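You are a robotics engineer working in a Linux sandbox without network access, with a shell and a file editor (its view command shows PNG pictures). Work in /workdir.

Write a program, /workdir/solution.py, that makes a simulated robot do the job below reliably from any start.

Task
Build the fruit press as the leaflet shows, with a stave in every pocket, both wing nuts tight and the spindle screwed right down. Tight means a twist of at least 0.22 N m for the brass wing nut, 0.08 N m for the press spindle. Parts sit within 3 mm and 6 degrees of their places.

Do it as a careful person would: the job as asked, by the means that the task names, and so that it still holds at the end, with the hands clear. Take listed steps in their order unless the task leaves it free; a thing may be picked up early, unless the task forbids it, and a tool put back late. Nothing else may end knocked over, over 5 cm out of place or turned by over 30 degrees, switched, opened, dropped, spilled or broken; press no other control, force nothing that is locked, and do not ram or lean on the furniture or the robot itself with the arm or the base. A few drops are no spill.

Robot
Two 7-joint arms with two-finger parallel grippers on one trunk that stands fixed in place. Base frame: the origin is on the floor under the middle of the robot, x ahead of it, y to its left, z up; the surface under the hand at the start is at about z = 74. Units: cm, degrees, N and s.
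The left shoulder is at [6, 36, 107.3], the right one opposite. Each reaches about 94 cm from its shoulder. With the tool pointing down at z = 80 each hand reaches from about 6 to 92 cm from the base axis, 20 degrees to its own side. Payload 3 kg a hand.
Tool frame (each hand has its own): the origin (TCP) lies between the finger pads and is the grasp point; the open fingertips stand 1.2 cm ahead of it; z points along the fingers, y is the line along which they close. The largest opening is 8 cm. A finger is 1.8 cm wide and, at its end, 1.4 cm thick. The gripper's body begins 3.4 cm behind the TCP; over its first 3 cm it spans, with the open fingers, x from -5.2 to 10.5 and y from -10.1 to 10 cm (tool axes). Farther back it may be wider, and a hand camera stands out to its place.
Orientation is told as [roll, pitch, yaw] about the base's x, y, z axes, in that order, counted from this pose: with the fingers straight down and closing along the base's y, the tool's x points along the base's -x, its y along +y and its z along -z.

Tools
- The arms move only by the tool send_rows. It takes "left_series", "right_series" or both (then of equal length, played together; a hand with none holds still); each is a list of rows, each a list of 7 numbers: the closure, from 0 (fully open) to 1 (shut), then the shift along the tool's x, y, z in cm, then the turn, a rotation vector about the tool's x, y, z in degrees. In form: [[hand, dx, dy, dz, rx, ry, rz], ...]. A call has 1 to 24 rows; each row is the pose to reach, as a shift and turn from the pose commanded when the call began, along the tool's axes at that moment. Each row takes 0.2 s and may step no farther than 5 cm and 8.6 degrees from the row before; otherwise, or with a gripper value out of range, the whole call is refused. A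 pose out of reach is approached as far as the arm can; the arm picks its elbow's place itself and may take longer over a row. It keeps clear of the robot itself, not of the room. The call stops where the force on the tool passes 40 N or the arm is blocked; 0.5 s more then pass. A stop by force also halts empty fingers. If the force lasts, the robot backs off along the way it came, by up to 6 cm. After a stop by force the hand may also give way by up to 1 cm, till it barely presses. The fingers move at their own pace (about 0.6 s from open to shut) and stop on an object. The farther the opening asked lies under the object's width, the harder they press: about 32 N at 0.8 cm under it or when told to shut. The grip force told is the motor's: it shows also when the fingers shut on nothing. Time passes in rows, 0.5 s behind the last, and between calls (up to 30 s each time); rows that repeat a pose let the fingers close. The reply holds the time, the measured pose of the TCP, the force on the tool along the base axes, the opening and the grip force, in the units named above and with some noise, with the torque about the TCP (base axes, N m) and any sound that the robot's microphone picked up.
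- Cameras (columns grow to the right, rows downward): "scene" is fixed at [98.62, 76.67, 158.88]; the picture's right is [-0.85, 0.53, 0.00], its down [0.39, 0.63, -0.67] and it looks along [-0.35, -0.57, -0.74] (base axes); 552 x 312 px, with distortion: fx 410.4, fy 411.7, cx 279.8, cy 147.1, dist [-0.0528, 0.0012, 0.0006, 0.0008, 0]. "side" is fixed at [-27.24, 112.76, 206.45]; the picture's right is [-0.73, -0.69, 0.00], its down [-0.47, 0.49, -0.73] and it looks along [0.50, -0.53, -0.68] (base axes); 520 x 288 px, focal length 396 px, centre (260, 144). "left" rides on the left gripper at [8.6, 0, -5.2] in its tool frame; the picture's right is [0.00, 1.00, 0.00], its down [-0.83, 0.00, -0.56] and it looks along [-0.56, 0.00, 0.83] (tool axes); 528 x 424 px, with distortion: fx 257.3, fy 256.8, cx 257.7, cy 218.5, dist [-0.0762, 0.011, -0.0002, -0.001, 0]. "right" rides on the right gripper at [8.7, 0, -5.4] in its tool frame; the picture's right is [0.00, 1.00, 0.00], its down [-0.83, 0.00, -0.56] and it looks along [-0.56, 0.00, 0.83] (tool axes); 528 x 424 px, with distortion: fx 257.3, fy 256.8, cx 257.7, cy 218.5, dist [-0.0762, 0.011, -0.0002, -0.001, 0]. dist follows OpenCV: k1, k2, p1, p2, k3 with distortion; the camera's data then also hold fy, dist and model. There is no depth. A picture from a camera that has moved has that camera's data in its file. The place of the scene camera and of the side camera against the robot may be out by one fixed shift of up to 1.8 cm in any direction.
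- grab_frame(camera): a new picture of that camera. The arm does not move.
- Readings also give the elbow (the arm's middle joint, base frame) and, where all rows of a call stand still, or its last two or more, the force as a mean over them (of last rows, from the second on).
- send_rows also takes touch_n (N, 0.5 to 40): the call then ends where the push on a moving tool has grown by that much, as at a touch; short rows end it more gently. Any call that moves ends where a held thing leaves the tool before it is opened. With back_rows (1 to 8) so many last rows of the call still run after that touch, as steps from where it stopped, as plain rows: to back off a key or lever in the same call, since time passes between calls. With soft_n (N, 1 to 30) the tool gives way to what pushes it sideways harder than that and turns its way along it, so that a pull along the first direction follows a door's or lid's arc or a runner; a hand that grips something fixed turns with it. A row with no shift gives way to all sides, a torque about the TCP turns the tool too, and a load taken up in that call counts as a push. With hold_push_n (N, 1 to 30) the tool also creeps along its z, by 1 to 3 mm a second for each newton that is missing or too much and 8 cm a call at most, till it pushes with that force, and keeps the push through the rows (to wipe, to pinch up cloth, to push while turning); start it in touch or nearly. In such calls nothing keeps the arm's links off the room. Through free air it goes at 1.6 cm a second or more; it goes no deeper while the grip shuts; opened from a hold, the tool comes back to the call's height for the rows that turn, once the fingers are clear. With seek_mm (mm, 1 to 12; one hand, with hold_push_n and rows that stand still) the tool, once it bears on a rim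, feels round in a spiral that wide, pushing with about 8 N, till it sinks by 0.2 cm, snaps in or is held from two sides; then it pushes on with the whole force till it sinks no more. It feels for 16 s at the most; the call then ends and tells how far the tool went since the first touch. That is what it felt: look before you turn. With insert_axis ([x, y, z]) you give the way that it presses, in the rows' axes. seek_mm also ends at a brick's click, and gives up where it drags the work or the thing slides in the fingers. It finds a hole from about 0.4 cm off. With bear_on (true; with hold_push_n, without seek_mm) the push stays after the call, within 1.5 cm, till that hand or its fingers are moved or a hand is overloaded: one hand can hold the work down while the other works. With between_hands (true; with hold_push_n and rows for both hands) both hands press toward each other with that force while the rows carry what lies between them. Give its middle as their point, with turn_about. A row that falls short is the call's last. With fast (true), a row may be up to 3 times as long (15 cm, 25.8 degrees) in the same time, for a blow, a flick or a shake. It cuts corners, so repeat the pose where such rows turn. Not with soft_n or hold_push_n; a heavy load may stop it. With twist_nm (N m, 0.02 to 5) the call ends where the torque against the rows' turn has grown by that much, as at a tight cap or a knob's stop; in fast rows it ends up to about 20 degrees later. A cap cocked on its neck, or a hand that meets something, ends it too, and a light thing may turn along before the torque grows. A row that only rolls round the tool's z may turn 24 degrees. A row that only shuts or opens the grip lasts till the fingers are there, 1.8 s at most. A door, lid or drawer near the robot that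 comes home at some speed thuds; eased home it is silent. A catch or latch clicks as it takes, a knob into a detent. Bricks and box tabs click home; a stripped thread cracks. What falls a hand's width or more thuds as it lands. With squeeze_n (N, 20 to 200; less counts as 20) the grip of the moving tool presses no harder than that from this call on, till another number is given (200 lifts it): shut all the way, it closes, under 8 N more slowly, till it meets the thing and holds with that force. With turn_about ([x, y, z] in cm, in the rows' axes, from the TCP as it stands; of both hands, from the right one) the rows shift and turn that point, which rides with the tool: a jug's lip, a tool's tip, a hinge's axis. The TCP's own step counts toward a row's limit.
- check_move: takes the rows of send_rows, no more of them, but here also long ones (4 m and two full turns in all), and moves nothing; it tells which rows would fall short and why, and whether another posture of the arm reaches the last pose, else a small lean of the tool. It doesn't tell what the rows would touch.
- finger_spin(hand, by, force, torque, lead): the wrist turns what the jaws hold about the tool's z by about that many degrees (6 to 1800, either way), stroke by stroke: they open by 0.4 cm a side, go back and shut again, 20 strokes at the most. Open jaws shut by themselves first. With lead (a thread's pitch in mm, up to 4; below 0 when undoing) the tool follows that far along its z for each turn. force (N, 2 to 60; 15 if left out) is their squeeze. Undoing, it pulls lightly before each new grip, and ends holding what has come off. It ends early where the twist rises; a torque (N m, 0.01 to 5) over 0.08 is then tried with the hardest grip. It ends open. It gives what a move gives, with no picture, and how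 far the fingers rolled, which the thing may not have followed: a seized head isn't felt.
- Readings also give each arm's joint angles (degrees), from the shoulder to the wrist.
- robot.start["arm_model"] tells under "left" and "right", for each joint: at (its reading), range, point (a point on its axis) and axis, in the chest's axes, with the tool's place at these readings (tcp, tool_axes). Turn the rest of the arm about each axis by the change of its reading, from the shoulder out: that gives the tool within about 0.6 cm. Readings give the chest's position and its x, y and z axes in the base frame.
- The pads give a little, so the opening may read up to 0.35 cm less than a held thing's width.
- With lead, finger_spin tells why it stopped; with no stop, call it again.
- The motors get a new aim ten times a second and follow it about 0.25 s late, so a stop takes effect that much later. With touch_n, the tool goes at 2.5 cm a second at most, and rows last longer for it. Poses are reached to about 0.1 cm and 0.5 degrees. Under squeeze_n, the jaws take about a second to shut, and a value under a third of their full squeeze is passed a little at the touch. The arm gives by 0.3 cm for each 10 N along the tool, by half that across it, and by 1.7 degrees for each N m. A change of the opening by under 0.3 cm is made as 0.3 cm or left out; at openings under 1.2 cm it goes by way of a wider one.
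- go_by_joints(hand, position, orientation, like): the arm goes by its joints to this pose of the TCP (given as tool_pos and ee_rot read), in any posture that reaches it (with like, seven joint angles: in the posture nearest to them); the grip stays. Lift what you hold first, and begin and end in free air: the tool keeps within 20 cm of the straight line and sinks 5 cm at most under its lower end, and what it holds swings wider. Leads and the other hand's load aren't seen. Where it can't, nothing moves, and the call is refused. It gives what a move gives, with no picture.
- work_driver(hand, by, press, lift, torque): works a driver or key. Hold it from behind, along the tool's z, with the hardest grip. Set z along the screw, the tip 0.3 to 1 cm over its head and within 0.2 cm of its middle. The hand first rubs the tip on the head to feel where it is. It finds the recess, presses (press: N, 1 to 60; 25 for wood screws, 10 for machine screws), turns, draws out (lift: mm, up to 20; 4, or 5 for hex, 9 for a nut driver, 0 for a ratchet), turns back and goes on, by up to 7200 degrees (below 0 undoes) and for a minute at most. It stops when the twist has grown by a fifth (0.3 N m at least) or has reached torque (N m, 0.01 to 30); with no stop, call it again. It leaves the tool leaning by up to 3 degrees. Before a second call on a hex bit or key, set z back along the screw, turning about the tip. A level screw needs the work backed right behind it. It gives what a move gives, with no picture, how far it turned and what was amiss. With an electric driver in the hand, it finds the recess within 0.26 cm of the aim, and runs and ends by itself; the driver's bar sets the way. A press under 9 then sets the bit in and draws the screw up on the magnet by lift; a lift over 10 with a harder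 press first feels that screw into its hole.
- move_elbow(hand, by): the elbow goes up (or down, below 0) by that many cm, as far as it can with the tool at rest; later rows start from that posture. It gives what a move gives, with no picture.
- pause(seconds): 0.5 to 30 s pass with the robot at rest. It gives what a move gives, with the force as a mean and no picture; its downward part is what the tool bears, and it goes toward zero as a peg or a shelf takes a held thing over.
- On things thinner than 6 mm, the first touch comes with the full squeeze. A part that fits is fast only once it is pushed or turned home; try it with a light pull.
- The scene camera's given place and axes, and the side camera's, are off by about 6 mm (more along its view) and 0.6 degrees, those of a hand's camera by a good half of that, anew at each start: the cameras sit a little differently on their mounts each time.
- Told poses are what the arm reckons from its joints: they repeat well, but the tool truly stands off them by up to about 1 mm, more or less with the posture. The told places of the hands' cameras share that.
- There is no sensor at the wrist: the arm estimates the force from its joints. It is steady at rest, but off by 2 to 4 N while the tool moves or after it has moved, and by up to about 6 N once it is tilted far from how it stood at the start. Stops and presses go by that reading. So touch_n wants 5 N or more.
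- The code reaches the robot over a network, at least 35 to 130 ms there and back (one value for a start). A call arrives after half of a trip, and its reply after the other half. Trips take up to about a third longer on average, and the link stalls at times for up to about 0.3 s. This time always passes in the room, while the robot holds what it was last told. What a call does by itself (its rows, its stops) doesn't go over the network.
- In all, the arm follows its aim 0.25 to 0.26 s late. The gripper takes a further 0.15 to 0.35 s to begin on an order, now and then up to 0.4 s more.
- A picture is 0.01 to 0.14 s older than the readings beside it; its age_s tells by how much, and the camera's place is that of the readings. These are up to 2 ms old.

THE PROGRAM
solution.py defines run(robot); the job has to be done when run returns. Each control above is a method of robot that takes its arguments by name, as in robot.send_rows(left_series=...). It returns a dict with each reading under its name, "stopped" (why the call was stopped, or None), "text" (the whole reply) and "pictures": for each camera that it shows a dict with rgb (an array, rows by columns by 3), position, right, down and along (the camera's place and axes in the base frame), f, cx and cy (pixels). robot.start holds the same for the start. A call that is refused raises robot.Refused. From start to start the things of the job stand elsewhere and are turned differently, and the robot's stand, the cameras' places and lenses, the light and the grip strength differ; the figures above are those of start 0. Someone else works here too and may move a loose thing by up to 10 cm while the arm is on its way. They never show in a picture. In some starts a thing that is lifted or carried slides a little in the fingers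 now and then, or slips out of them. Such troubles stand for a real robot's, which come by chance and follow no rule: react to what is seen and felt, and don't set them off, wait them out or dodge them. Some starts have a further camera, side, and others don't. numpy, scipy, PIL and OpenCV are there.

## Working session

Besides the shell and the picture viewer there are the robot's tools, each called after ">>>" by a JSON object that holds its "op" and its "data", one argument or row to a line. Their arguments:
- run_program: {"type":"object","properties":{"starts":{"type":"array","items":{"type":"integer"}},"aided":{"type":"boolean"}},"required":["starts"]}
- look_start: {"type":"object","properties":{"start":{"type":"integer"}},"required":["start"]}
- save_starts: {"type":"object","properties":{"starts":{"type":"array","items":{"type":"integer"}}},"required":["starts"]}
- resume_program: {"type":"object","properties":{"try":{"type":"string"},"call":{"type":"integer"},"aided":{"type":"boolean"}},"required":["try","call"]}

Start 0 reads:
clock: 0.0
left_tool_pos: [44.26, 36.46, 102.96]
left_ee_rot: [0.0, 0.1, 0.1]
left_contact_force: [0.0, 0.0, 0.0]
left_torque: [0.0, 0.0, 0.0]
left_finger_gap: 8.0
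left_finger_force: 0.0
left_joint angles: [-4.2, -26.2, 3.6, 151.7, 1.9, 54.5, -2.1]
left_elbow: [-0.49, 34.99, 139.3]
right_tool_pos: [48.4, -3.5, 102.03]
right_ee_rot: [0.0, -0.1, 0.0]
right_contact_force: [0.0, 0.0, 0.0]
right_torque: [0.0, 0.0, 0.0]
right_finger_gap: 8.0
right_finger_force: 0.1
right_joint angles: [32.1, 0.9, 5.4, 125.3, -0.2, 53.7, 37.5]
right_elbow: [13.01, -30.7, 138.82]
chest position: [0.01, -0.01, 107.29]
chest axes: [[1.0, 0.0004, 0.0], [-0.0004, 1.0, 0.0], [0.0, 0.0, 1.0]]
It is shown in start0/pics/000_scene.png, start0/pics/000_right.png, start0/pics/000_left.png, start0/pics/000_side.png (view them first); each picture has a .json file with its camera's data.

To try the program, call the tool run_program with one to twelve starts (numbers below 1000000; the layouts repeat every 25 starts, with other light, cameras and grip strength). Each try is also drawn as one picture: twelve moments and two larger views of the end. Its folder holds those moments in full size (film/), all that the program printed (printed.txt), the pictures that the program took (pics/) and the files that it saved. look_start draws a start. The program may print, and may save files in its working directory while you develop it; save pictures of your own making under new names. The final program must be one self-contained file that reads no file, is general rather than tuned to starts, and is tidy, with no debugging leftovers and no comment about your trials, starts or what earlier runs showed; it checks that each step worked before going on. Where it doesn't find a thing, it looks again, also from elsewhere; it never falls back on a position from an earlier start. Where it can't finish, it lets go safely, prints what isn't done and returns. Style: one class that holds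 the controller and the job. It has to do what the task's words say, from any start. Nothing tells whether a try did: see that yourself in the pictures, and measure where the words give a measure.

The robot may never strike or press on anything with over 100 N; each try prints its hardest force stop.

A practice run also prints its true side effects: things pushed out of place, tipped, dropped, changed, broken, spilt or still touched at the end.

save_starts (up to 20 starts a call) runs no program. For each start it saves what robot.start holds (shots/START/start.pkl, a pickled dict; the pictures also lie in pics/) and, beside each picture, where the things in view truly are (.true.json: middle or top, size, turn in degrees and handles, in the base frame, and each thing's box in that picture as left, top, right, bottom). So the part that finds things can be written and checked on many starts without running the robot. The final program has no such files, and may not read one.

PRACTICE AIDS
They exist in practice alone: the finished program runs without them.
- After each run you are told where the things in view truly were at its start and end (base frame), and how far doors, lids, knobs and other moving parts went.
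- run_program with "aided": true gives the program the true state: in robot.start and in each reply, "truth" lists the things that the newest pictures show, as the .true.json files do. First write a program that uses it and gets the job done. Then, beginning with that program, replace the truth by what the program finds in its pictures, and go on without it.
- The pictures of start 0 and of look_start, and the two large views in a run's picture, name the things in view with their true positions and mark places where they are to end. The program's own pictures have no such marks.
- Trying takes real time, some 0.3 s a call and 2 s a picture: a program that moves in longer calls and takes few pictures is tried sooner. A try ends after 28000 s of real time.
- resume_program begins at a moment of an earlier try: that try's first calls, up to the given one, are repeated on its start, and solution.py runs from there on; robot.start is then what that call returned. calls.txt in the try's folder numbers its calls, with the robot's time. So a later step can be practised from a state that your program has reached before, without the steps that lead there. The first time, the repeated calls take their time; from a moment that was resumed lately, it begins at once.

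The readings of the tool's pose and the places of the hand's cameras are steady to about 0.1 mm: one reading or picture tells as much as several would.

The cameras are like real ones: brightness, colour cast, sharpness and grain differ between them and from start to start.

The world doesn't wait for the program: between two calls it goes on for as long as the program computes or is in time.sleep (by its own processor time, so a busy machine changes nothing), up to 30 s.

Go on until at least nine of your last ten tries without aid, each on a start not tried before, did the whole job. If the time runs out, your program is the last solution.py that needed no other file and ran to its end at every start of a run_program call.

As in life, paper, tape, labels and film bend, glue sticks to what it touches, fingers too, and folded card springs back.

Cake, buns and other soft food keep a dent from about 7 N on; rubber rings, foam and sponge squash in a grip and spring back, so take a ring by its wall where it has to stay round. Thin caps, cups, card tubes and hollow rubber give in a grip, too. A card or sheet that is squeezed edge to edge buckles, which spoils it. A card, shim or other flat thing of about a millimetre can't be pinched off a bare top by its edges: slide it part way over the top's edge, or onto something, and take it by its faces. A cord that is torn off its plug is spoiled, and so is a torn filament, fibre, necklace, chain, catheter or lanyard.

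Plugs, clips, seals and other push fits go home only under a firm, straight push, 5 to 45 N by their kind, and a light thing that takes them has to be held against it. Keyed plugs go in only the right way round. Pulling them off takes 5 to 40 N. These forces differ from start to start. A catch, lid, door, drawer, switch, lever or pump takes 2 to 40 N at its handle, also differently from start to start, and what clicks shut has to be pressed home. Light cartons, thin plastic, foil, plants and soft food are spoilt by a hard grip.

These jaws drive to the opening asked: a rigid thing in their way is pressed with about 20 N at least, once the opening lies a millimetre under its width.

```bash
cd /workdir; ls -laR . | head -50; cat start0/pics/*.json; nproc; free -g; python3 -c "import sys, cv2, numpy, scipy; print(sys.version, cv2.__version__, numpy.__version__, scipy.__version__)"
```

```text
.:
total 16
drwxr-xr-x  4 agent agent 4096 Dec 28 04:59 .
drwxr-xr-x 22 root  root  4096 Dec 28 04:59 ..
drwxr-xr-x  2 agent agent 4096 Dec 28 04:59 pics
drwxr-xr-x  3 agent agent 4096 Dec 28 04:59 start0

./pics:
total 8
drwxr-xr-x 2 agent agent 4096 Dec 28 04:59 .
drwxr-xr-x 4 agent agent 4096 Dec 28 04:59 ..

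./start0:
total 12
drwxr-xr-x 3 agent agent 4096 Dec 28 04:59 .
drwxr-xr-x 4 agent agent 4096 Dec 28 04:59 ..
drwxr-xr-x 2 agent agent 4096 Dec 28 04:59 pics

./start0/pics:
total 1196
drwxr-xr-x 2 agent agent   4096 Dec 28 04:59 .
drwxr-xr-x 3 agent agent   4096 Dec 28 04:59 ..
-rw-r--r-- 1 agent agent    270 Jan  1  1970 000_left.json
-rw-r--r-- 1 agent agent 327241 Jan  1  1970 000_left.png
-rw-r--r-- 1 agent agent    272 Jan  1  1970 000_right.json
-rw-r--r-- 1 agent agent 341461 Jan  1  1970 000_right.png
-rw-r--r-- 1 agent agent    274 Jan  1  1970 000_scene.json
-rw-r--r-- 1 agent agent 290121 Jan  1  1970 000_scene.png
-rw-r--r-- 1 agent agent    199 Jan  1  1970 000_side.json
-rw-r--r-- 1 agent agent 235115 Jan  1  1970 000_side.png
{"position": [35.69, 36.4, 108.09], "right": [-0.0002, 1.0, -0.0008], "down": [0.827, 0.0006, 0.5622], "along": [0.5622, -0.0005, -0.827], "f": 257.3, "cx": 257.7, "cy": 218.5, "fy": 256.8, "dist": [-0.0762, 0.011, -0.0002, -0.001, 0], "model": "radial", "age_s": 0.032}{"position": [39.68, -3.51, 107.51], "right": [0.0004, 1.0, -0.0013], "down": [0.8263, 0.0004, 0.5633], "along": [0.5633, -0.0013, -0.8263], "f": 257.3, "cx": 257.7, "cy": 218.5, "fy": 256.8, "dist": [-0.0762, 0.011, -0.0002, -0.001, 0], "model": "radial", "age_s": 0.033}{"position": [98.62, 76.67, 158.88], "right": [-0.8483, 0.5296, 0.0], "down": [0.3935, 0.6303, -0.6692], "along": [-0.3544, -0.5676, -0.7431], "f": 410.4, "cx": 279.8, "cy": 147.1, "fy": 411.7, "dist": [-0.0528, 0.0012, 0.0006, 0.0008, 0], "model": "radial", "age_s": 0.026}{"position": [-27.24, 112.76, 206.45], "right": [-0.7262, -0.6875, 0.0], "down": [-0.4679, 0.4942, -0.7327], "along": [0.5038, -0.5321, -0.6805], "f": 395.6, "cx": 260.0, "cy": 144.0, "age_s": 0.022}2
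               total        used        free      shared  buff/cache   available
Mem:               3           0           3           0           0           3
Swap:              0           0           0
3.13.15 (main, Aug  5 2026, 12:25:43) [GCC 15.3.0] 4.12.0 2.3.5 1.16.1
```

View /workdir/start0/pics/000_scene.png

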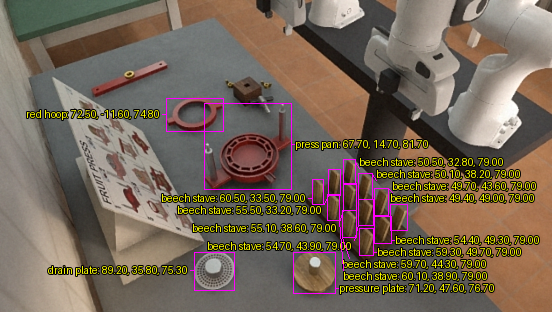

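View /workdir/start0/pics/000_right.png

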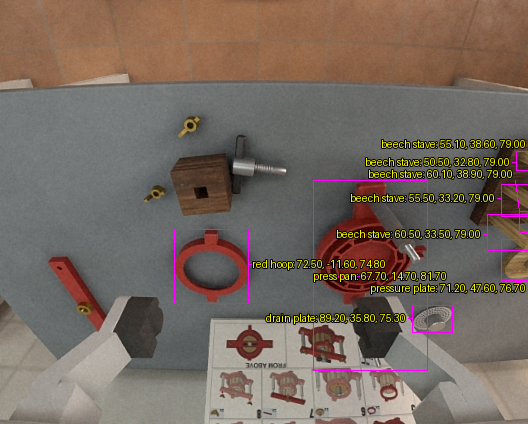

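View /workdir/start0/pics/000_left.png

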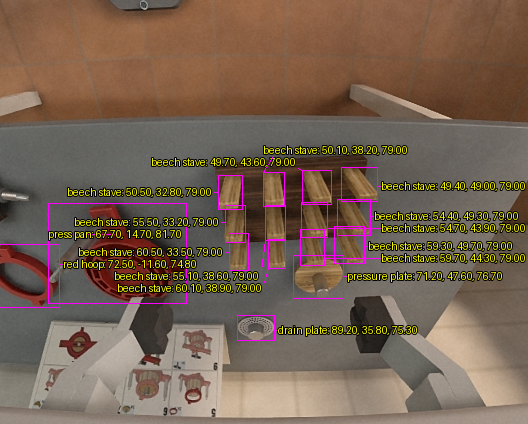

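View /workdir/start0/pics/000_side.png

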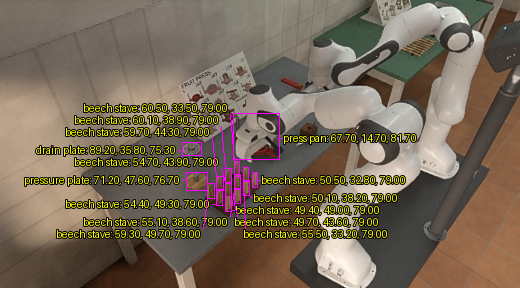

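>>> {"op": "save_starts", "data": {
  "starts": [0,1,2,3,4,5,6,7,8,9,10,11,12,13,14,15,16,17,18,19]
}}

```text
shots/0: start.pkl, pics/000_scene.true.json, pics/000_right.true.json, pics/000_left.true.json, pics/000_side.true.json
shots/1: start.pkl, pics/000_scene.true.json, pics/000_right.true.json, pics/000_left.true.json, pics/000_side.true.json
shots/2: start.pkl, pics/000_scene.true.json, pics/000_right.true.json, pics/000_left.true.json, pics/000_side.true.json
shots/3: start.pkl, pics/000_scene.true.json, pics/000_right.true.json, pics/000_left.true.json, pics/000_side.true.json
shots/4: start.pkl, pics/000_scene.true.json, pics/000_right.true.json, pics/000_left.true.json, pics/000_side.true.json
shots/5: start.pkl, pics/000_scene.true.json, pics/000_right.true.json, pics/000_left.true.json, pics/000_side.true.json
shots/6: start.pkl, pics/000_scene.true.json, pics/000_right.true.json, pics/000_left.true.json, pics/000_side.true.json
shots/7: start.pkl, pics/000_scene.true.json, pics/000_right.true.json, pics/000_left.true.json, pics/000_side.true.json
shots/8: start.pkl, pics/000_scene.true.json, pics/000_right.true.json, pics/000_left.true.json, pics/000_side.true.json
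shots/9: start.pkl, pics/000_scene.true.json, pics/000_right.true.json, pics/000_left.true.json, pics/000_side.true.json
shots/10: start.pkl, pics/000_scene.true.json, pics/000_right.true.json, pics/000_left.true.json, pics/000_side.true.json
shots/11: start.pkl, pics/000_scene.true.json, pics/000_right.true.json, pics/000_left.true.json, pics/000_side.true.json
shots/12: start.pkl, pics/000_scene.true.json, pics/000_right.true.json, pics/000_left.true.json, pics/000_side.true.json
shots/13: start.pkl, pics/000_scene.true.json, pics/000_right.true.json, pics/000_left.true.json, pics/000_side.true.json
shots/14: start.pkl, pics/000_scene.true.json, pics/000_right.true.json, pics/000_left.true.json, pics/000_side.true.json
shots/15: start.pkl, pics/000_scene.true.json, pics/000_right.true.json, pics/000_left.true.json, pics/000_side.true.json
shots/16: start.pkl, pics/000_scene.true.json, pics/000_right.true.json, pics/000_left.true.json, pics/000_side.true.json
shots/17: start.pkl, pics/000_scene.true.json, pics/000_right.true.json, pics/000_left.true.json, pics/000_side.true.json
shots/18: start.pkl, pics/000_scene.true.json, pics/000_right.true.json, pics/000_left.true.json, pics/000_side.true.json
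shots/19: start.pkl, pics/000_scene.true.json, pics/000_right.true.json, pics/000_left.true.json, pics/000_side.true.json
```

>>> {"op": "save_starts", "data": {
  "starts": [20,21,22,23,24]
}}

```text
shots/20: start.pkl, pics/000_scene.true.json, pics/000_right.true.json, pics/000_left.true.json, pics/000_side.true.json
shots/21: start.pkl, pics/000_scene.true.json, pics/000_right.true.json, pics/000_left.true.json, pics/000_side.true.json
shots/22: start.pkl, pics/000_scene.true.json, pics/000_right.true.json, pics/000_left.true.json, pics/000_side.true.json
shots/23: start.pkl, pics/000_scene.true.json, pics/000_right.true.json, pics/000_left.true.json, pics/000_side.true.json
shots/24: start.pkl, pics/000_scene.true.json, pics/000_right.true.json, pics/000_left.true.json, pics/000_side.true.json
```

```bash
cd /workdir; ls shots/0/pics; for c in scene right left; do echo $c; cat shots/0/pics/000_$c.true.json; echo; done | cut -c1-5000; python3 -c "
import pickle
s=pickle.load(open('shots/0/start.pkl','rb'))
for k,v in s.items():
    if k=='pictures':
        for c,p in v.items(): print(c,{a:(b.shape if a=='rgb' else b) for a,b in p.items()})
    else: print(k,repr(v))
"
```

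```text
000_left.json
000_left.png
000_left.true.json
000_right.json
000_right.png
000_right.true.json
000_scene.json
000_scene.png
000_scene.true.json
000_side.json
000_side.png
000_side.true.json
scene
{"time_s": 0.0, "things": [{"name": "press pan", "centre": [67.7, 14.7, 81.7], "size": [25.6, 17.6, 15.4], "yaw": -173.0, "tilt": 0, "foot_top_z": [74.0, 89.4], "box": [204, 103, 291, 189]}, {"name": "drain plate", "centre": [89.2, 35.8, 75.3], "size": [8.7, 8.7, 2.6], "yaw": 173.0, "tilt": 0, "foot_top_z": [74.0, 76.6], "box": [194, 252, 234, 290]}, {"name": "beech stave", "centre": [49.4, 49.0, 79.0], "size": [2.2, 0.9, 9.0], "yaw": -86.0, "tilt": 0, "foot_top_z": [74.5, 83.5], "box": [390, 204, 407, 230]}, {"name": "beech stave", "centre": [49.7, 43.6, 79.0], "size": [2.2, 0.9, 9.0], "yaw": -86.0, "tilt": 0, "foot_top_z": [74.5, 83.5], "box": [374, 188, 388, 215]}, {"name": "beech stave", "centre": [50.1, 38.2, 79.0], "size": [2.2, 0.9, 9.0], "yaw": -86.0, "tilt": 0, "foot_top_z": [74.5, 83.5], "box": [358, 173, 372, 199]}, {"name": "beech stave", "centre": [50.5, 32.8, 79.0], "size": [2.2, 0.9, 9.0], "yaw": -86.0, "tilt": 0, "foot_top_z": [74.5, 83.5], "box": [343, 159, 355, 184]}, {"name": "beech stave", "centre": [54.4, 49.3, 79.0], "size": [2.2, 0.9, 9.0], "yaw": -86.0, "tilt": 0, "foot_top_z": [74.5, 83.5], "box": [374, 216, 391, 243]}, {"name": "beech stave", "centre": [54.7, 43.9, 79.0], "size": [2.2, 0.9, 9.0], "yaw": -86.0, "tilt": 0, "foot_top_z": [74.5, 83.5], "box": [358, 199, 373, 225]}, {"name": "beech stave", "centre": [55.1, 38.6, 79.0], "size": [2.2, 0.9, 9.0], "yaw": -86.0, "tilt": 0, "foot_top_z": [74.5, 83.5], "box": [343, 183, 356, 210]}, {"name": "beech stave", "centre": [55.5, 33.2, 79.0], "size": [2.2, 0.9, 9.0], "yaw": -86.0, "tilt": 0, "foot_top_z":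 [74.5, 83.5], "box": [328, 169, 340, 195]}, {"name": "beech stave", "centre": [59.3, 49.7, 79.0], "size": [2.2, 0.9, 9.0], "yaw": -86.0, "tilt": 0, "foot_top_z": [74.5, 83.5], "box": [359, 228, 373, 255]}, {"name": "beech stave", "centre": [59.7, 44.3, 79.0], "size": [2.2, 0.9, 9.0], "yaw": -86.0, "tilt": 0, "foot_top_z": [74.5, 83.5], "box": [342, 210, 356, 237]}, {"name": "beech stave", "centre": [60.1, 38.9, 79.0], "size": [2.2, 0.9, 9.0], "yaw": -86.0, "tilt": 0, "foot_top_z": [74.5, 83.5], "box": [327, 194, 339, 220]}, {"name": "beech stave", "centre": [60.5, 33.5, 79.0], "size": [2.2, 0.9, 9.0], "yaw": -86.0, "tilt": 0, "foot_top_z": [74.5, 83.5], "box": [312, 179, 323, 204]}, {"name": "red hoop", "centre": [72.5, -11.6, 74.8], "size": [12.8, 16.8, 1.7], "yaw": -95.0, "tilt": 0, "foot_top_z": [74.0, 75.7], "box": [166, 98, 223, 131]}, {"name": "pressure plate", "centre": [71.2, 47.6, 76.7], "size": [9.1, 9.1, 5.4], "yaw": -87.0, "tilt": 0, "foot_top_z": [74.0, 79.4], "box": [293, 252, 335, 293]}]}
right
{"time_s": 0.0, "things": [{"name": "press pan", "centre": [67.7, 14.7, 81.7], "size": [25.6, 17.6, 15.4], "yaw": -173.0, "tilt": 0, "foot_top_z": [74.0, 89.4], "box": [313, 180, 427, 370]}, {"name": "drain plate", "centre": [89.2, 35.8, 75.3], "size": [8.7, 8.7, 2.6], "yaw": 173.0, "tilt": 0, "foot_top_z": [74.0, 76.6], "box": [412, 305, 452, 332]}, {"name": "beech stave", "centre": [49.4, 49.0, 79.0], "size": [2.2, 0.9, 9.0], "yaw": -86.0, "tilt": 0, "foot_top_z": [74.5, 83.5]}, {"name": "beech stave", "centre": [49.7, 43.6, 79.0], "size": [2.2, 0.9, 9.0], "yaw": -86.0, "tilt": 0, "foot_top_z": [74.5, 83.5]}, {"name": "beech stave", "centre": [50.1, 38.2, 79.0], "size": [2.2, 0.9, 9.0], "yaw": -86.0, "tilt": 0, "foot_top_z": [74.5, 83.5]}, {"name": "beech stave",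 "centre": [50.5, 32.8, 79.0], "size": [2.2, 0.9, 9.0], "yaw": -86.0, "tilt": 0, "foot_top_z": [74.5, 83.5], "box": [516, 151, 539, 170]}, {"name": "beech stave", "centre": [54.4, 49.3, 79.0], "size": [2.2, 0.9, 9.0], "yaw": -86.0, "tilt": 0, "foot_top_z": [74.5, 83.5]}, {"name": "beech stave", "centre": [54.7, 43.9, 79.0], "size": [2.2, 0.9, 9.0], "yaw": -86.0, "tilt": 0, "foot_top_z": [74.5, 83.5]}, {"name": "beech stave", "centre": [55.1, 38.6, 79.0], "size": [2.2, 0.9, 9.0], "yaw": -86.0, "tilt": 0, "foot_top_z": [74.5, 83.5], "box": [534, 184, 539, 193]}, {"name": "beech stave", "centre": [55.5, 33.2, 79.0], "size": [2.2, 0.9, 9.0], "yaw": -86.0, "tilt": 0, "foot_top_z": [74.5, 83.5], "box": [501, 184, 540, 216]}, {"name": "beech stave", "centre": [59.3, 49.7, 79.0], "size": [2.2, 0.9, 9.0], "yaw": -86.0, "tilt": 0, "foot_top_z": [74.5, 83.5]}, {"name": "beech stave", "centre": [59.7, 44.3, 79.0], "size": [2.2, 0.9, 9.0], "yaw": -86.0, "tilt": 0, "foot_top_z": [74.5, 83.5]}, {"name": "beech stave", "centre": [60.1, 38.9, 79.0], "size": [2.2, 0.9, 9.0], "yaw": -86.0, "tilt": 0, "foot_top_z": [74.5, 83.5], "box": [519, 211, 540, 232]}, {"name": "beech stave", "centre": [60.5, 33.5, 79.0], "size": [2.2, 0.9, 9.0], "yaw": -86.0, "tilt": 0, "foot_top_z": [74.5, 83.5], "box": [487, 214, 540, 250]}, {"name": "red hoop", "centre": [72.5, -11.6, 74.8], "size": [12.8, 16.8, 1.7], "yaw": -95.0, "tilt": 0, "foot_top_z": [74.0, 75.7], "box": [174, 229, 248, 303]}, {"name": "pressure plate", "centre": [71.2, 47.6, 76.7], "size": [9.1, 9.1, 5.4], "yaw": -87.0, "tilt": 0, "foot_top_z": [74.0, 79.4], "box": [501, 239, 539, 280]}]}
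left
{"time_s": 0.0, "things": [{"name": "press pan", "centre": [67.7, 14.7, 81.7], "size": [25.6, 17.6, 15.4], "yaw": -173.0, "tilt": 0, "foot_top_z": [74.0, 89.4], "box": [48, 203, 186, 303]}, {"name": "drain plate", "centre": [89.2, 35.8, 75.3], "size": [8.7, 8.7, 2.6], "yaw": 173.0, "tilt": 0, "foot_top_z": [74.0, 76.6], "box": [237, 315, 274, 340]}, {"name": "beech stave", "centre": [49.4, 49.0, 79.0], "size": [2.2, 0.9, 9.0], "yaw": -86.0, "tilt": 0, "foot_top_z": [74.5, 83.5], "box": [341, 167, 377, 201]}, {"name": "beech stave", "centre": [49.7, 43.6, 79.0], "size": [2.2, 0.9, 9.0], "yaw": -86.0, "tilt": 0, "foot_top_z": [74.5, 83.5], "box": [302, 170, 331, 204]}, {"name": "beech stave", "centre": [50.1, 38.2, 79.0], "size": [2.2, 0.9, 9.0], "yaw": -86.0, "tilt": 0, "foot_top_z": [74.5, 83.5], "box": [263, 172, 284, 206]}, {"name": "beech stave", "centre": [50.5, 32.8, 79.0], "size": [2.2, 0.9, 9.0], "yaw": -86.0, "tilt": 0, "foot_top_z": [74.5, 83.5], "box": [218, 175, 242, 209]}, {"name": "beech stave", "centre": [54.4, 49.3, 79.0], "size": [2.2, 0.9, 9.0], "yaw": -86.0, "tilt": 0, "foot_top_z": [74.5, 83.5], "box": [337, 199, 370, 235]}, {"name": "beech stave", "centre": [54.7, 43.9, 79.0], "size": [2.2, 0.9, 9.0], "yaw": -86.0, "tilt": 0, "foot_top_z": [74.5, 83.5], "box": [301, 202, 327, 237]}, {"name": "beech stave", "centre": [55.1, 38.6, 79.0], "size": [2.2, 0.9, 9.0], "yaw": -86.0, "tilt": 0, "foot_top_z": [74.5, 83.5], "box": [265, 205, 285, 240]}, {"name": "beech stave", "centre": [55.5, 33.2, 79.0], "size": [2.2, 0.9, 9.0], "yaw": -86.0, "tilt": 0, "foot_top_z": [74.5, 83.5], "box": [225, 205, 245, 242]}, {"name": "beech stave", "centre": [59.3, 49.7, 79.0], "size": [2.2, 0.9, 9.0], "yaw": -86.0, "tilt": 0, "foot_top_z": [74.5, 83.5], "box": [334, 226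, 364, 263]}, {"name": "beech stave", "centre": [59.7, 44.3, 79.0], "size": [2.2, 0.9, 9.0], "yaw": -86.0, "tilt": 0, "foot_top_z": [74.5, 83.5], "box": [300, 229, 324, 265]}, {"name": "beech stave", "centre": [60.1, 38.9, 79.0], "size": [2.2, 0.9, 9.0], "yaw": -86.0, "tilt": 0, "foot_top_z": [74.5, 83.5], "box": [268, 239, 285, 268]}, {"name": "beech stave", "centre": [60.5, 33.5, 79.0], "size": [2.2, 0.9, 9.0], "yaw": -86.0, "tilt": 0, "foot_top_z": [74.5, 83.5], "box": [229, 233, 248, 270]}, {"name": "red hoop", "centre": [72.5, -11.6, 74.8], "size": [12.8, 16.8, 1.7], "yaw": -95.0, "tilt": 0, "foot_top_z": [74.0, 75.7], "box": [-13, 244, 59, 307]}, {"name": "pressure plate", "centre": [71.2, 47.6, 76.7], "size": [9.1, 9.1, 5.4], "yaw": -87.0, "tilt": 0, "foot_top_z": [74.0, 79.4], "box": [293, 255, 343, 298]}]}
stopped None
text 'clock: 0.0\nleft_tool_pos: [44.26, 36.46, 102.96]\nleft_ee_rot: [0.0, 0.1, 0.1]\nleft_contact_force: [0.0, 0.0, 0.0]\nleft_torque: [0.0, 0.0, 0.0]\nleft_finger_gap: 8.0\nleft_finger_force: 0.0\nleft_joint angles: [-4.2, -26.2, 3.6, 151.7, 1.9, 54.5, -2.1]\nleft_elbow: [-0.49, 34.99, 139.3]\nright_tool_pos: [48.4, -3.5, 102.03]\nright_ee_rot: [0.0, -0.1, 0.0]\nright_contact_force: [0.0, 0.0, 0.0]\nright_torque: [0.0, 0.0, 0.0]\nright_finger_gap: 8.0\nright_finger_force: 0.1\nright_joint angles: [32.1, 0.9, 5.4, 125.3, -0.2, 53.7, 37.5]\nright_elbow: [13.01, -30.7, 138.82]\nchest position: [0.01, -0.01, 107.29]\nchest axes: [[1.0, 0.0004, 0.0], [-0.0004, 1.0, 0.0], [0.0, 0.0, 1.0]]'
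clock 0.0
left_tool_pos [44.26, 36.46, 102.96]
left_ee_rot [0.0, 0.1, 0.1]
left_contact_force [0.0, 0.0, 0.0]
left_torque [0.0, 0.0, 0.0]
left_finger_gap 8.0
left_finger_force 0.0
left_joint angles [-4.2, -26.2, 3.6, 151.7, 1.9, 54.5, -2.1]
left_elbow [-0.49, 34.99, 139.3]
right_tool_pos [48.4, -3.5, 102.03]
right_ee_rot [0.0, -0.1, 0.0]
right_contact_force [0.0, 0.0, 0.0]
right_torque [0.0, 0.0, 0.0]
right_finger_gap 8.0
right_finger_force 0.1
right_joint angles [32.1, 0.9, 5.4, 125.3, -0.2, 53.7, 37.5]
right_elbow [13.01, -30.7, 138.82]
chest position [0.01, -0.01, 107.29]
chest axes [[1.0, 0.0004, 0.0], [-0.0004, 1.0, 0.0], [0.0, 0.0, 1.0]]
scene {'position': array([ 98.62,  76.67, 158.88]), 'right': array([-0.8483,  0.5296,  0.    ]), 'down': array([ 0.3935,  0.6303, -0.6692]), 'along': array([-0.3544, -0.5676, -0.7431]), 'f': 410.4, 'cx': 279.8, 'cy': 147.1, 'fy': 411.7, 'dist': array([-0.0528,  0.0012,  0.0006,  0.0008,  0.    ]), 'model': 'radial', 'age_s': 0.026, 'rgb': (312, 552, 3)}
right {'position': array([ 39.68,  -3.51, 107.51]), 'right': array([ 4.0e-04,  1.0e+00, -1.3e-03]), 'down': array([8.263e-01, 4.000e-04, 5.633e-01]), 'along': array([ 0.5633, -0.0013, -0.8263]), 'f': 257.3, 'cx': 257.7, 'cy': 218.5, 'fy': 256.8, 'dist': array([-0.0762,  0.011 , -0.0002, -0.001 ,  0.    ]), 'model': 'radial', 'age_s': 0.033, 'rgb': (424, 528, 3)}
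left {'position': array([ 35.69,  36.4 , 108.09]), 'right': array([-2.e-04,  1.e+00, -8.e-04]), 'down': array([8.270e-01, 6.000e-04, 5.622e-01]), 'along': array([ 5.622e-01, -5.000e-04, -8.270e-01]), 'f': 257.3, 'cx': 257.7, 'cy': 218.5, 'fy': 256.8, 'dist': array([-0.0762,  0.011 , -0.0002, -0.001 ,  0.    ]), 'model': 'radial', 'age_s': 0.032, 'rgb': (424, 528, 3)}
side {'position': array([-27.24, 112.76, 206.45]), 'right': array([-0.7262, -0.6875,  0.    ]), 'down': array([-0.4679,  0.4942, -0.7327]), 'along': array([ 0.5038, -0.5321, -0.6805]), 'f': 395.6, 'cx': 260.0, 'cy': 144.0, 'age_s': 0.022, 'rgb': (288, 520, 3)}
arm_model {'left': {'at': [-4.24, -26.23, 3.59, 151.74, 1.91, 54.51, -2.08], 'range': [[-164.0, 164.0], [-99.0, 99.0], [-164.0, 164.0], [6.0, 174.0], [-164.0, 164.0], [-33.0, 179.0], [-209.0, 119.0]], 'point': [[6.0, 36.0, 0.0], [6.0, 36.0, 0.0], [-7.93, 34.97, 28.35], [-0.52, 35.0, 31.99], [35.5, 36.07, 16.37], [35.5, 36.07, 16.37], [44.28, 36.41, 5.66]], 'axis': [[0.0, 0.0, -1.0], [-0.074, 0.9973, 0.0], [0.4408, 0.0327, -0.897], [-0.0179, 0.9995, 0.0277], [-0.8131, -0.0306, 0.5813], [-0.0372, 0.9993, 0.0006], [0.0009, -0.0006, 1.0]], 'slides': [False, False, False, False, False, False, False], 'tcp': [44.27, 36.41, -4.34], 'tool_axes': [[-1.0, -0.001, 0.0009], [-0.001, 1.0, 0.0006], [-0.0009, 0.0006, -1.0]]}, 'right': {'at': [32.12, 0.9, 5.36, 125.32, -0.15, 53.74, 37.55], 'range': [[-164.0, 164.0], [-99.0, 99.0], [-164.0, 164.0], [6.0, 174.0], [-164.0, 164.0], [-33.0, 179.0], [-209.0, 119.0]], 'point': [[6.0, -36.0, 0.0], [6.0, -36.0, 0.0], [6.42, -35.74, 31.6], [12.97, -30.72, 31.47], [41.41, -8.88, 15.43], [41.41, -8.88, 15.43], [48.39, -3.52, 4.74]], 'axis': [[0.0, 0.0, 1.0], [-0.5317, 0.847, 0.0], [0.0133, 0.0084, 0.9999], [-0.6084, 0.7936, 0.0015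], [0.6397, 0.4915, -0.5909], [-0.6097, 0.7927, -0.0007], [0.0009, -0.0002, -1.0]], 'slides': [False, False, False, False, False, False, False], 'tcp': [48.4, -3.52, -5.26], 'tool_axes': [[-1.0, -0.0003, -0.0009], [-0.0003, 1.0, -0.0002], [0.0009, -0.0002, -1.0]]}}
```

```bash
cd /workdir; mkdir -p tmp; cat > tmp/mont.py <<'E'
import pickle, numpy as np, cv2, json
for grp in range(0,25,9):
    ims=[]
    for i in range(grp,min(25,grp+9)):
        s=pickle.load(open(f'shots/{i}/start.pkl','rb'))
        im=s['pictures']['scene']['rgb'][:,:,::-1].copy()
        im=cv2.resize(im,(552,312))
        cv2.putText(im,str(i),(5,20),0,0.7,(0,255,255),2)
        ims.append(im)
    while len(ims)<9: ims.append(np.zeros_like(ims[0]))
    cv2.imwrite(f'tmp/m{grp}.png',np.vstack([np.hstack(ims[k:k+3]) for k in (0,3,6)]))
for i in range(25):
    s=pickle.load(open(f'shots/{i}/start.pkl','rb'))
    th={}
    for c in s['pictures']:
        for t in json.load(open(f'shots/{i}/pics/000_{c}.true.json'))['things']:
            th[(t['name'],tuple(t['centre']))]=t
    st=[t for t in th.values() if t['name']=='beech stave']
    print(i,{c:(p['rgb'].shape[:2],round(p['f'])) for c,p in s['pictures'].items()},s['left_tool_pos'],s['right_tool_pos'],s['chest position'],s['pictures']['scene']['position'])
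    print('    staves',len(st),np.mean([t['centre'] for t in st],0).round(1) if st else None,st[0]['yaw'] if st else None, st[0]['size'] if st else None)
    for t in th.values():
        if t['name']!='beech stave': print('    ',t['name'],t['centre'],t['size'],t['yaw'],t['foot_top_z'])
E
python3 tmp/mont.py
```

```text
0 {'scene': ((312, 552), 410), 'right': ((424, 528), 257), 'left': ((424, 528), 257), 'side': ((288, 520), 396)} [44.26, 36.46, 102.96] [48.4, -3.5, 102.03] [0.01, -0.01, 107.29] [ 98.62  76.67 158.88]
    staves 12 [54.9 41.2 79. ] -86.0 [2.2, 0.9, 9.0]
     press pan [67.7, 14.7, 81.7] [25.6, 17.6, 15.4] -173.0 [74.0, 89.4]
     drain plate [89.2, 35.8, 75.3] [8.7, 8.7, 2.6] 173.0 [74.0, 76.6]
     red hoop [72.5, -11.6, 74.8] [12.8, 16.8, 1.7] -95.0 [74.0, 75.7]
     pressure plate [71.2, 47.6, 76.7] [9.1, 9.1, 5.4] -87.0 [74.0, 79.4]
1 {'scene': ((312, 552), 418), 'right': ((424, 528), 257), 'left': ((424, 528), 257), 'side': ((288, 520), 395)} [49.79, 46.16, 101.07] [58.62, -3.9, 100.8] [-0.01, -0.01, 107.3] [ 23.36 -57.76 202.78]
    staves 12 [62.6 44.  79. ] -84.0 [2.2, 0.9, 9.0]
     press pan [76.0, 16.2, 81.7] [25.6, 17.6, 15.4] 172.0 [74.0, 89.4]
     drain plate [82.6, 38.7, 75.3] [8.7, 8.7, 2.6] 58.0 [74.0, 76.6]
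     red hoop [86.7, -17.6, 74.8] [12.8, 16.8, 1.7] 12.0 [74.0, 75.7]
     pressure plate [77.6, 61.4, 76.7] [9.1, 9.1, 5.4] -75.0 [74.0, 79.4]
2 {'scene': ((312, 552), 389), 'right': ((424, 528), 257), 'left': ((424, 528), 257), 'side': ((288, 520), 396)} [43.8, 30.48, 108.02] [40.88, -3.68, 109.1] [0.0, -0.0, 107.31] [ 29.86  84.87 151.59]
    staves 12 [56.7 43.3 79. ] -90.0 [2.2, 0.9, 9.0]
     press pan [73.9, 14.1, 81.7] [25.6, 17.6, 15.4] 104.0 [74.0, 89.4]
     drain plate [74.4, 41.5, 75.3] [8.7, 8.7, 2.6] -178.0 [74.0, 76.6]
     red hoop [80.0, -16.4, 74.8] [12.8, 16.8, 1.7] 141.0 [74.0, 75.7]
     pressure plate [86.9, 50.2, 76.7] [9.1, 9.1, 5.4] 20.0 [74.0, 79.4]
3 {'scene': ((312, 552), 418), 'right': ((424, 528), 257), 'left': ((424, 528), 257), 'side': ((288, 520), 396)} [55.48, 25.79, 107.07] [50.78, -22.43, 101.0] [0.0, -0.01, 107.3] [ 27.9   78.97 153.48]
    staves 12 [55.7 27.4 79. ] -83.0 [2.2, 0.9, 9.0]
     press pan [60.8, -0.5, 81.7] [25.6, 17.6, 15.4] 81.0 [74.0, 89.4]
     drain plate [79.1, 25.3, 75.3] [8.7, 8.7, 2.6] -111.0 [74.0, 76.6]
     red hoop [78.4, -31.2, 74.8] [12.8, 16.8, 1.7] 85.0 [74.0, 75.7]
     pressure plate [76.4, 42.7, 76.7] [9.1, 9.1, 5.4] 64.0 [74.0, 79.4]
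4 {'scene': ((312, 552), 418), 'right': ((424, 528), 257), 'left': ((424, 528), 257), 'side': ((288, 520), 294)} [55.43, 27.77, 109.93] [66.26, -17.1, 109.51] [-0.01, -0.0, 107.3] [ 30.9  -96.93 186.53]
    staves 12 [58.6 33.2 79. ] -88.0 [2.2, 0.9, 9.0]
     press pan [71.3, 1.3, 81.7] [25.6, 17.6, 15.4] -97.0 [74.0, 89.4]
     drain plate [75.0, 23.9, 75.3] [8.7, 8.7, 2.6] -19.0 [74.0, 76.6]
     red hoop [73.1, -25.3, 74.8] [12.8, 16.8, 1.7] 90.0 [74.0, 75.7]
     pressure plate [79.0, 44.4, 76.7] [9.1, 9.1, 5.4] 33.0 [74.0, 79.4]
5 {'scene': ((312, 552), 326), 'right': ((424, 528), 257), 'left': ((424, 528), 257), 'side': ((288, 520), 396)} [38.82, 33.87, 107.58] [58.03, -11.49, 109.64] [0.0, 0.0, 107.29] [ 59.19  71.25 164.82]
    staves 12 [49.4 37.3 79. ] -70.0 [2.2, 0.9, 9.0]
     press pan [50.7, 12.7, 81.7] [25.6, 17.6, 15.4] -170.0 [74.0, 89.4]
     drain plate [68.1, 31.5, 75.3] [8.7, 8.7, 2.6] 149.0 [74.0, 76.6]
     red hoop [63.1, -14.5, 74.8] [12.8, 16.8, 1.7] 92.0 [74.0, 75.7]
     pressure plate [70.5, 45.4, 76.7] [9.1, 9.1, 5.4] 161.0 [74.0, 79.4]
6 {'scene': ((312, 552), 372), 'right': ((424, 528), 257), 'left': ((424, 528), 257), 'side': ((288, 520), 396)} [49.85, 30.06, 110.66] [63.31, -22.69, 100.53] [-0.0, 0.01, 107.3] [ 26.66 -88.46 143.94]
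    staves 12 [64.3 34.6 79. ] -99.0 [2.2, 0.9, 9.0]
     press pan [73.1, 3.0, 81.7] [25.6, 17.6, 15.4] -173.0 [74.0, 89.4]
     drain plate [92.8, 23.5, 75.3] [8.7, 8.7, 2.6] 108.0 [74.0, 76.6]
     red hoop [88.0, -27.2, 74.8] [12.8, 16.8, 1.7] 41.0 [74.0, 75.7]
     pressure plate [89.3, 49.0, 76.7] [9.1, 9.1, 5.4] -32.0 [74.0, 79.4]
7 {'scene': ((312, 552), 346), 'right': ((424, 528), 257), 'left': ((424, 528), 257), 'side': ((288, 520), 242)} [53.23, 45.11, 103.37] [48.26, -4.86, 102.98] [-0.0, -0.01, 107.3] [ 55.13 105.06 150.01]
    staves 12 [59.7 43.6 79. ] -108.0 [2.2, 0.9, 9.0]
     press pan [66.7, 11.0, 81.7] [25.6, 17.6, 15.4] -3.0 [74.0, 89.4]
     drain plate [81.3, 40.0, 75.3] [8.7, 8.7, 2.6] 168.0 [74.0, 76.6]
     red hoop [81.0, -9.1, 74.8] [12.8, 16.8, 1.7] -80.0 [74.0, 75.7]
     pressure plate [73.1, 63.6, 76.7] [9.1, 9.1, 5.4] -73.0 [74.0, 79.4]
8 {'scene': ((312, 552), 418), 'right': ((424, 528), 257), 'left': ((424, 528), 257), 'side': ((288, 520), 214)} [30.39, 70.15, 102.86] [59.7, -9.66, 107.8] [0.01, -0.01, 107.3] [ 15.44 107.21 195.18]
    staves 12 [62.8 36.6 79. ] -87.0 [2.2, 0.9, 9.0]
     press pan [79.1, 12.6, 81.7] [25.6, 17.6, 15.4] -6.0 [74.0, 89.4]
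     drain plate [76.2, 31.7, 75.3] [8.7, 8.7, 2.6] -3.0 [74.0, 76.6]
     red hoop [79.8, -18.8, 74.8] [12.8, 16.8, 1.7] -90.0 [74.0, 75.7]
     pressure plate [80.5, 44.4, 76.7] [9.1, 9.1, 5.4] 5.0 [74.0, 79.4]
9 {'scene': ((312, 552), 342), 'right': ((424, 528), 257), 'left': ((424, 528), 257), 'side': ((288, 520), 396)} [53.68, 37.67, 107.78] [58.0, -19.17, 102.24] [-0.01, -0.01, 107.31] [ 27.11 -76.83 148.54]
    staves 12 [55.8 33.8 79. ] -91.0 [2.2, 0.9, 9.0]
     press pan [61.9, -0.5, 81.7] [25.6, 17.6, 15.4] -33.0 [74.0, 89.4]
     drain plate [78.7, 22.9, 75.3] [8.7, 8.7, 2.6] -98.0 [74.0, 76.6]
     red hoop [76.5, -27.6, 74.8] [12.8, 16.8, 1.7] -127.0 [74.0, 75.7]
     pressure plate [80.2, 39.4, 76.7] [9.1, 9.1, 5.4] 139.0 [74.0, 79.4]
10 {'scene': ((312, 552), 418), 'right': ((424, 528), 257), 'left': ((424, 528), 257), 'side': ((288, 520), 368)} [53.23, 25.85, 108.56] [55.57, -13.57, 104.18] [-0.0, 0.01, 107.3] [ 15.05 -66.75 198.61]
    staves 12 [65.9 38.5 79. ] -80.0 [2.2, 0.9, 9.0]
     press pan [80.3, 1.7, 81.7] [25.6, 17.6, 15.4] -106.0 [74.0, 89.4]
     drain plate [83.2, 35.5, 75.3] [8.7, 8.7, 2.6] -53.0 [74.0, 76.6]
     red hoop [84.8, -23.9, 74.8] [12.8, 16.8, 1.7] -89.0 [74.0, 75.7]
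     pressure plate [88.6, 50.1, 76.7] [9.1, 9.1, 5.4] 11.0 [74.0, 79.4]
11 {'scene': ((312, 552), 343), 'right': ((424, 528), 257), 'left': ((424, 528), 257), 'side': ((288, 520), 287)} [45.75, 33.17, 106.99] [57.73, -13.95, 109.61] [-0.01, -0.01, 107.3] [ 59.35  86.38 160.64]
    staves 12 [70.8 36.8 79. ] -82.0 [2.2, 0.9, 9.0]
     press pan [79.6, 11.2, 81.7] [25.6, 17.6, 15.4] 3.0 [74.0, 89.4]
     drain plate [92.3, 35.0, 75.3] [8.7, 8.7, 2.6] -69.0 [74.0, 76.6]
     red hoop [91.2, -16.2, 74.8] [12.8, 16.8, 1.7] -120.0 [74.0, 75.7]
     pressure plate [91.5, 60.5, 76.7] [9.1, 9.1, 5.4] 133.0 [74.0, 79.4]
12 {'scene': ((312, 552), 345), 'right': ((424, 528), 257), 'left': ((424, 528), 257), 'side': ((288, 520), 396)} [45.39, 40.32, 109.15] [48.04, -6.52, 104.19] [0.01, -0.0, 107.29] [ 44.88 -46.86 172.15]
    staves 12 [66.9 45.4 79. ] -77.0 [2.2, 0.9, 9.0]
     press pan [72.3, 15.6, 81.7] [25.6, 17.6, 15.4] 92.0 [74.0, 89.4]
     drain plate [89.1, 27.4, 75.3] [8.7, 8.7, 2.6] 89.0 [74.0, 76.6]
     red hoop [80.6, -11.8, 74.8] [12.8, 16.8, 1.7] 146.0 [74.0, 75.7]
     pressure plate [90.3, 49.9, 76.7] [9.1, 9.1, 5.4] 36.0 [74.0, 79.4]
13 {'scene': ((312, 552), 360), 'right': ((424, 528), 257), 'left': ((424, 528), 257), 'side': ((288, 520), 396)} [53.58, 34.72, 106.26] [67.62, -14.52, 104.51] [-0.01, 0.0, 107.31] [ 13.21 -67.35 142.88]
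    staves 12 [68.4 36.7 79. ] -80.0 [2.2, 0.9, 9.0]
     press pan [65.4, 3.1, 81.7] [25.6, 17.6, 15.4] 67.0 [74.0, 89.4]
     drain plate [86.2, -6.1, 75.3] [8.7, 8.7, 2.6] 101.0 [74.0, 76.6]
     red hoop [83.4, -25.4, 74.8] [12.8, 16.8, 1.7] 57.0 [74.0, 75.7]
     pressure plate [94.1, 38.0, 76.7] [9.1, 9.1, 5.4] -101.0 [74.0, 79.4]
14 {'scene': ((312, 552), 418), 'right': ((424, 528), 257), 'left': ((424, 528), 257), 'side': ((288, 520), 353)} [55.34, 32.5, 103.45] [60.71, -14.41, 101.68] [0.01, 0.0, 107.31] [ 82.51 131.12 210.96]
    staves 12 [63.8 36.3 79. ] -96.0 [2.2, 0.9, 9.0]
     press pan [83.4, 5.1, 81.7] [25.6, 17.6, 15.4] -100.0 [74.0, 89.4]
     drain plate [82.6, 31.9, 75.3] [8.7, 8.7, 2.6] 42.0 [74.0, 76.6]
     red hoop [83.5, -19.2, 74.8] [12.8, 16.8, 1.7] 80.0 [74.0, 75.7]
     pressure plate [90.0, 46.7, 76.7] [9.1, 9.1, 5.4] -56.0 [74.0, 79.4]
15 {'scene': ((312, 552), 348), 'right': ((424, 528), 257), 'left': ((424, 528), 257), 'side': ((288, 520), 256)} [58.75, 34.61, 100.8] [40.52, -6.55, 107.86] [0.02, 0.0, 107.3] [ 32.73 -61.91 168.42]
    staves 12 [61.6 36.3 79. ] -80.0 [2.2, 0.9, 9.0]
     press pan [67.3, 8.0, 81.7] [25.6, 17.6, 15.4] -19.0 [74.0, 89.4]
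     drain plate [81.1, 27.9, 75.3] [8.7, 8.7, 2.6] 109.0 [74.0, 76.6]
     red hoop [82.6, -26.5, 74.8] [12.8, 16.8, 1.7] 100.0 [74.0, 75.7]
     pressure plate [82.3, 43.4, 76.7] [9.1, 9.1, 5.4] -51.0 [74.0, 79.4]
16 {'scene': ((312, 552), 418), 'right': ((424, 528), 257), 'left': ((424, 528), 257), 'side': ((288, 520), 346)} [48.04, 26.84, 100.99] [64.54, -20.99, 104.61] [-0.0, -0.01, 107.3] [ -11.85 -135.07  186.43]
    staves 12 [67.6 27.1 79. ] -89.0 [2.2, 0.9, 9.0]
     press pan [63.9, -3.8, 81.7] [25.6, 17.6, 15.4] 122.0 [74.0, 89.4]
     drain plate [85.9, 3.7, 75.3] [8.7, 8.7, 2.6] -42.0 [74.0, 76.6]
     red hoop [79.5, -32.9, 74.8] [12.8, 16.8, 1.7] -79.0 [74.0, 75.7]
     pressure plate [85.2, 28.1, 76.7] [9.1, 9.1, 5.4] 49.0 [74.0, 79.4]
17 {'scene': ((312, 552), 379), 'right': ((424, 528), 257), 'left': ((424, 528), 257), 'side': ((288, 520), 396)} [53.64, 42.08, 111.07] [63.81, -14.23, 107.72] [-0.0, -0.0, 107.3] [ 37.16 -74.15 147.1 ]
    staves 12 [59.  40.6 79. ] -94.0 [2.2, 0.9, 9.0]
     press pan [74.6, 12.9, 81.7] [25.6, 17.6, 15.4] 172.0 [74.0, 89.4]
     drain plate [83.5, 32.6, 75.3] [8.7, 8.7, 2.6] 130.0 [74.0, 76.6]
     red hoop [74.9, -14.6, 74.8] [12.8, 16.8, 1.7] -53.0 [74.0, 75.7]
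     pressure plate [80.9, 46.5, 76.7] [9.1, 9.1, 5.4] -76.0 [74.0, 79.4]
18 {'scene': ((312, 552), 359), 'right': ((424, 528), 257), 'left': ((424, 528), 257), 'side': ((288, 520), 241)} [57.35, 25.93, 101.32] [48.66, -19.64, 100.45] [0.01, -0.01, 107.3] [ 47.23 -87.51 162.63]
    staves 12 [65.3 30.  79. ] -84.0 [2.2, 0.9, 9.0]
     press pan [68.0, -4.0, 81.7] [25.6, 17.6, 15.4] 67.0 [74.0, 89.4]
     drain plate [83.8, 18.4, 75.3] [8.7, 8.7, 2.6] 91.0 [74.0, 76.6]
     red hoop [84.7, -30.1, 74.8] [12.8, 16.8, 1.7] -173.0 [74.0, 75.7]
     pressure plate [88.4, 35.9, 76.7] [9.1, 9.1, 5.4] -3.0 [74.0, 79.4]
19 {'scene': ((312, 552), 272), 'right': ((424, 528), 257), 'left': ((424, 528), 257), 'side': ((288, 520), 396)} [54.02, 39.88, 106.56] [67.36, -17.98, 107.09] [-0.0, -0.02, 107.31] [ 92.37 -49.02 171.66]
    staves 12 [59.5 31.6 79. ] -94.0 [2.2, 0.9, 9.0]
     press pan [77.2, 8.5, 81.7] [25.6, 17.6, 15.4] 1.0 [74.0, 89.4]
     drain plate [79.1, 26.3, 75.3] [8.7, 8.7, 2.6] 113.0 [74.0, 76.6]
     red hoop [90.8, -29.4, 74.8] [12.8, 16.8, 1.7] 92.0 [74.0, 75.7]
     pressure plate [74.1, 45.1, 76.7] [9.1, 9.1, 5.4] 99.0 [74.0, 79.4]
20 {'scene': ((312, 552), 418), 'right': ((424, 528), 257), 'left': ((424, 528), 257), 'side': ((288, 520), 242)} [56.74, 29.04, 110.79] [53.37, -11.65, 103.66] [0.0, -0.0, 107.3] [ -6.18  81.47 225.27]
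    staves 12 [64.8 36.5 79. ] -90.0 [2.2, 0.9, 9.0]
     press pan [68.8, 6.7, 81.7] [25.6, 17.6, 15.4] 63.0 [74.0, 89.4]
     drain plate [90.0, 14.7, 75.3] [8.7, 8.7, 2.6] 16.0 [74.0, 76.6]
     red hoop [83.3, -19.8, 74.8] [12.8, 16.8, 1.7] -109.0 [74.0, 75.7]
     pressure plate [92.0, 30.5, 76.7] [9.1, 9.1, 5.4] -50.0 [74.0, 79.4]
21 {'scene': ((312, 552), 418), 'right': ((424, 528), 257), 'left': ((424, 528), 257), 'side': ((288, 520), 396)} [55.18, 23.86, 101.73] [57.02, -28.7, 105.04] [0.0, -0.02, 107.3] [ 31.51  79.14 186.17]
    staves 12 [64.2 26.1 79. ] -83.0 [2.2, 0.9, 9.0]
     press pan [76.1, -4.4, 81.7] [25.6, 17.6, 15.4] -127.0 [74.0, 89.4]
     drain plate [79.0, 21.5, 75.3] [8.7, 8.7, 2.6] -173.0 [74.0, 76.6]
     red hoop [84.2, -33.7, 74.8] [12.8, 16.8, 1.7] -109.0 [74.0, 75.7]
     pressure plate [81.9, 32.7, 76.7] [9.1, 9.1, 5.4] 91.0 [74.0, 79.4]
22 {'scene': ((312, 552), 352), 'right': ((424, 528), 257), 'left': ((424, 528), 257), 'side': ((288, 520), 396)} [46.38, 35.62, 106.37] [53.5, -1.11, 110.96] [-0.0, 0.01, 107.31] [ 32.68 -78.5  146.32]
    staves 12 [56.5 44.8 79. ] -90.0 [2.2, 0.9, 9.0]
     press pan [65.1, 16.5, 81.7] [25.6, 17.6, 15.4] 5.0 [74.0, 89.4]
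     drain plate [85.5, 21.5, 75.3] [8.7, 8.7, 2.6] 15.0 [74.0, 76.6]
     red hoop [74.8, -12.9, 74.8] [12.8, 16.8, 1.7] 169.0 [74.0, 75.7]
     pressure plate [82.0, 35.9, 76.7] [9.1, 9.1, 5.4] 29.0 [74.0, 79.4]
23 {'scene': ((312, 552), 274), 'right': ((424, 528), 257), 'left': ((424, 528), 257), 'side': ((288, 520), 350)} [59.94, 30.86, 104.62] [52.68, -13.46, 104.54] [0.01, -0.0, 107.28] [ 93.42 -71.61 161.96]
    staves 12 [57.3 36.5 79. ] -76.0 [2.2, 0.9, 9.0]
     press pan [70.7, 3.3, 81.7] [25.6, 17.6, 15.4] 115.0 [74.0, 89.4]
     drain plate [50.9, 7.4, 75.3] [8.7, 8.7, 2.6] -99.0 [74.0, 76.6]
     red hoop [73.8, -27.3, 74.8] [12.8, 16.8, 1.7] -58.0 [74.0, 75.7]
     pressure plate [80.9, 33.0, 76.7] [9.1, 9.1, 5.4] 68.0 [74.0, 79.4]
24 {'scene': ((312, 552), 346), 'right': ((424, 528), 257), 'left': ((424, 528), 257), 'side': ((288, 520), 396)} [54.36, 38.29, 105.56] [51.58, -9.33, 102.77] [0.01, -0.02, 107.3] [ 65.53  75.55 161.33]
    staves 12 [64.  35.5 79. ] -83.0 [2.2, 0.9, 9.0]
     press pan [78.9, 5.5, 81.7] [25.6, 17.6, 15.4] 119.0 [74.0, 89.4]
     drain plate [79.6, 34.0, 75.3] [8.7, 8.7, 2.6] -22.0 [74.0, 76.6]
     red hoop [86.9, -20.7, 74.8] [12.8, 16.8, 1.7] -87.0 [74.0, 75.7]
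     pressure plate [83.0, 48.7, 76.7] [9.1, 9.1, 5.4] 80.0 [74.0, 79.4]
```

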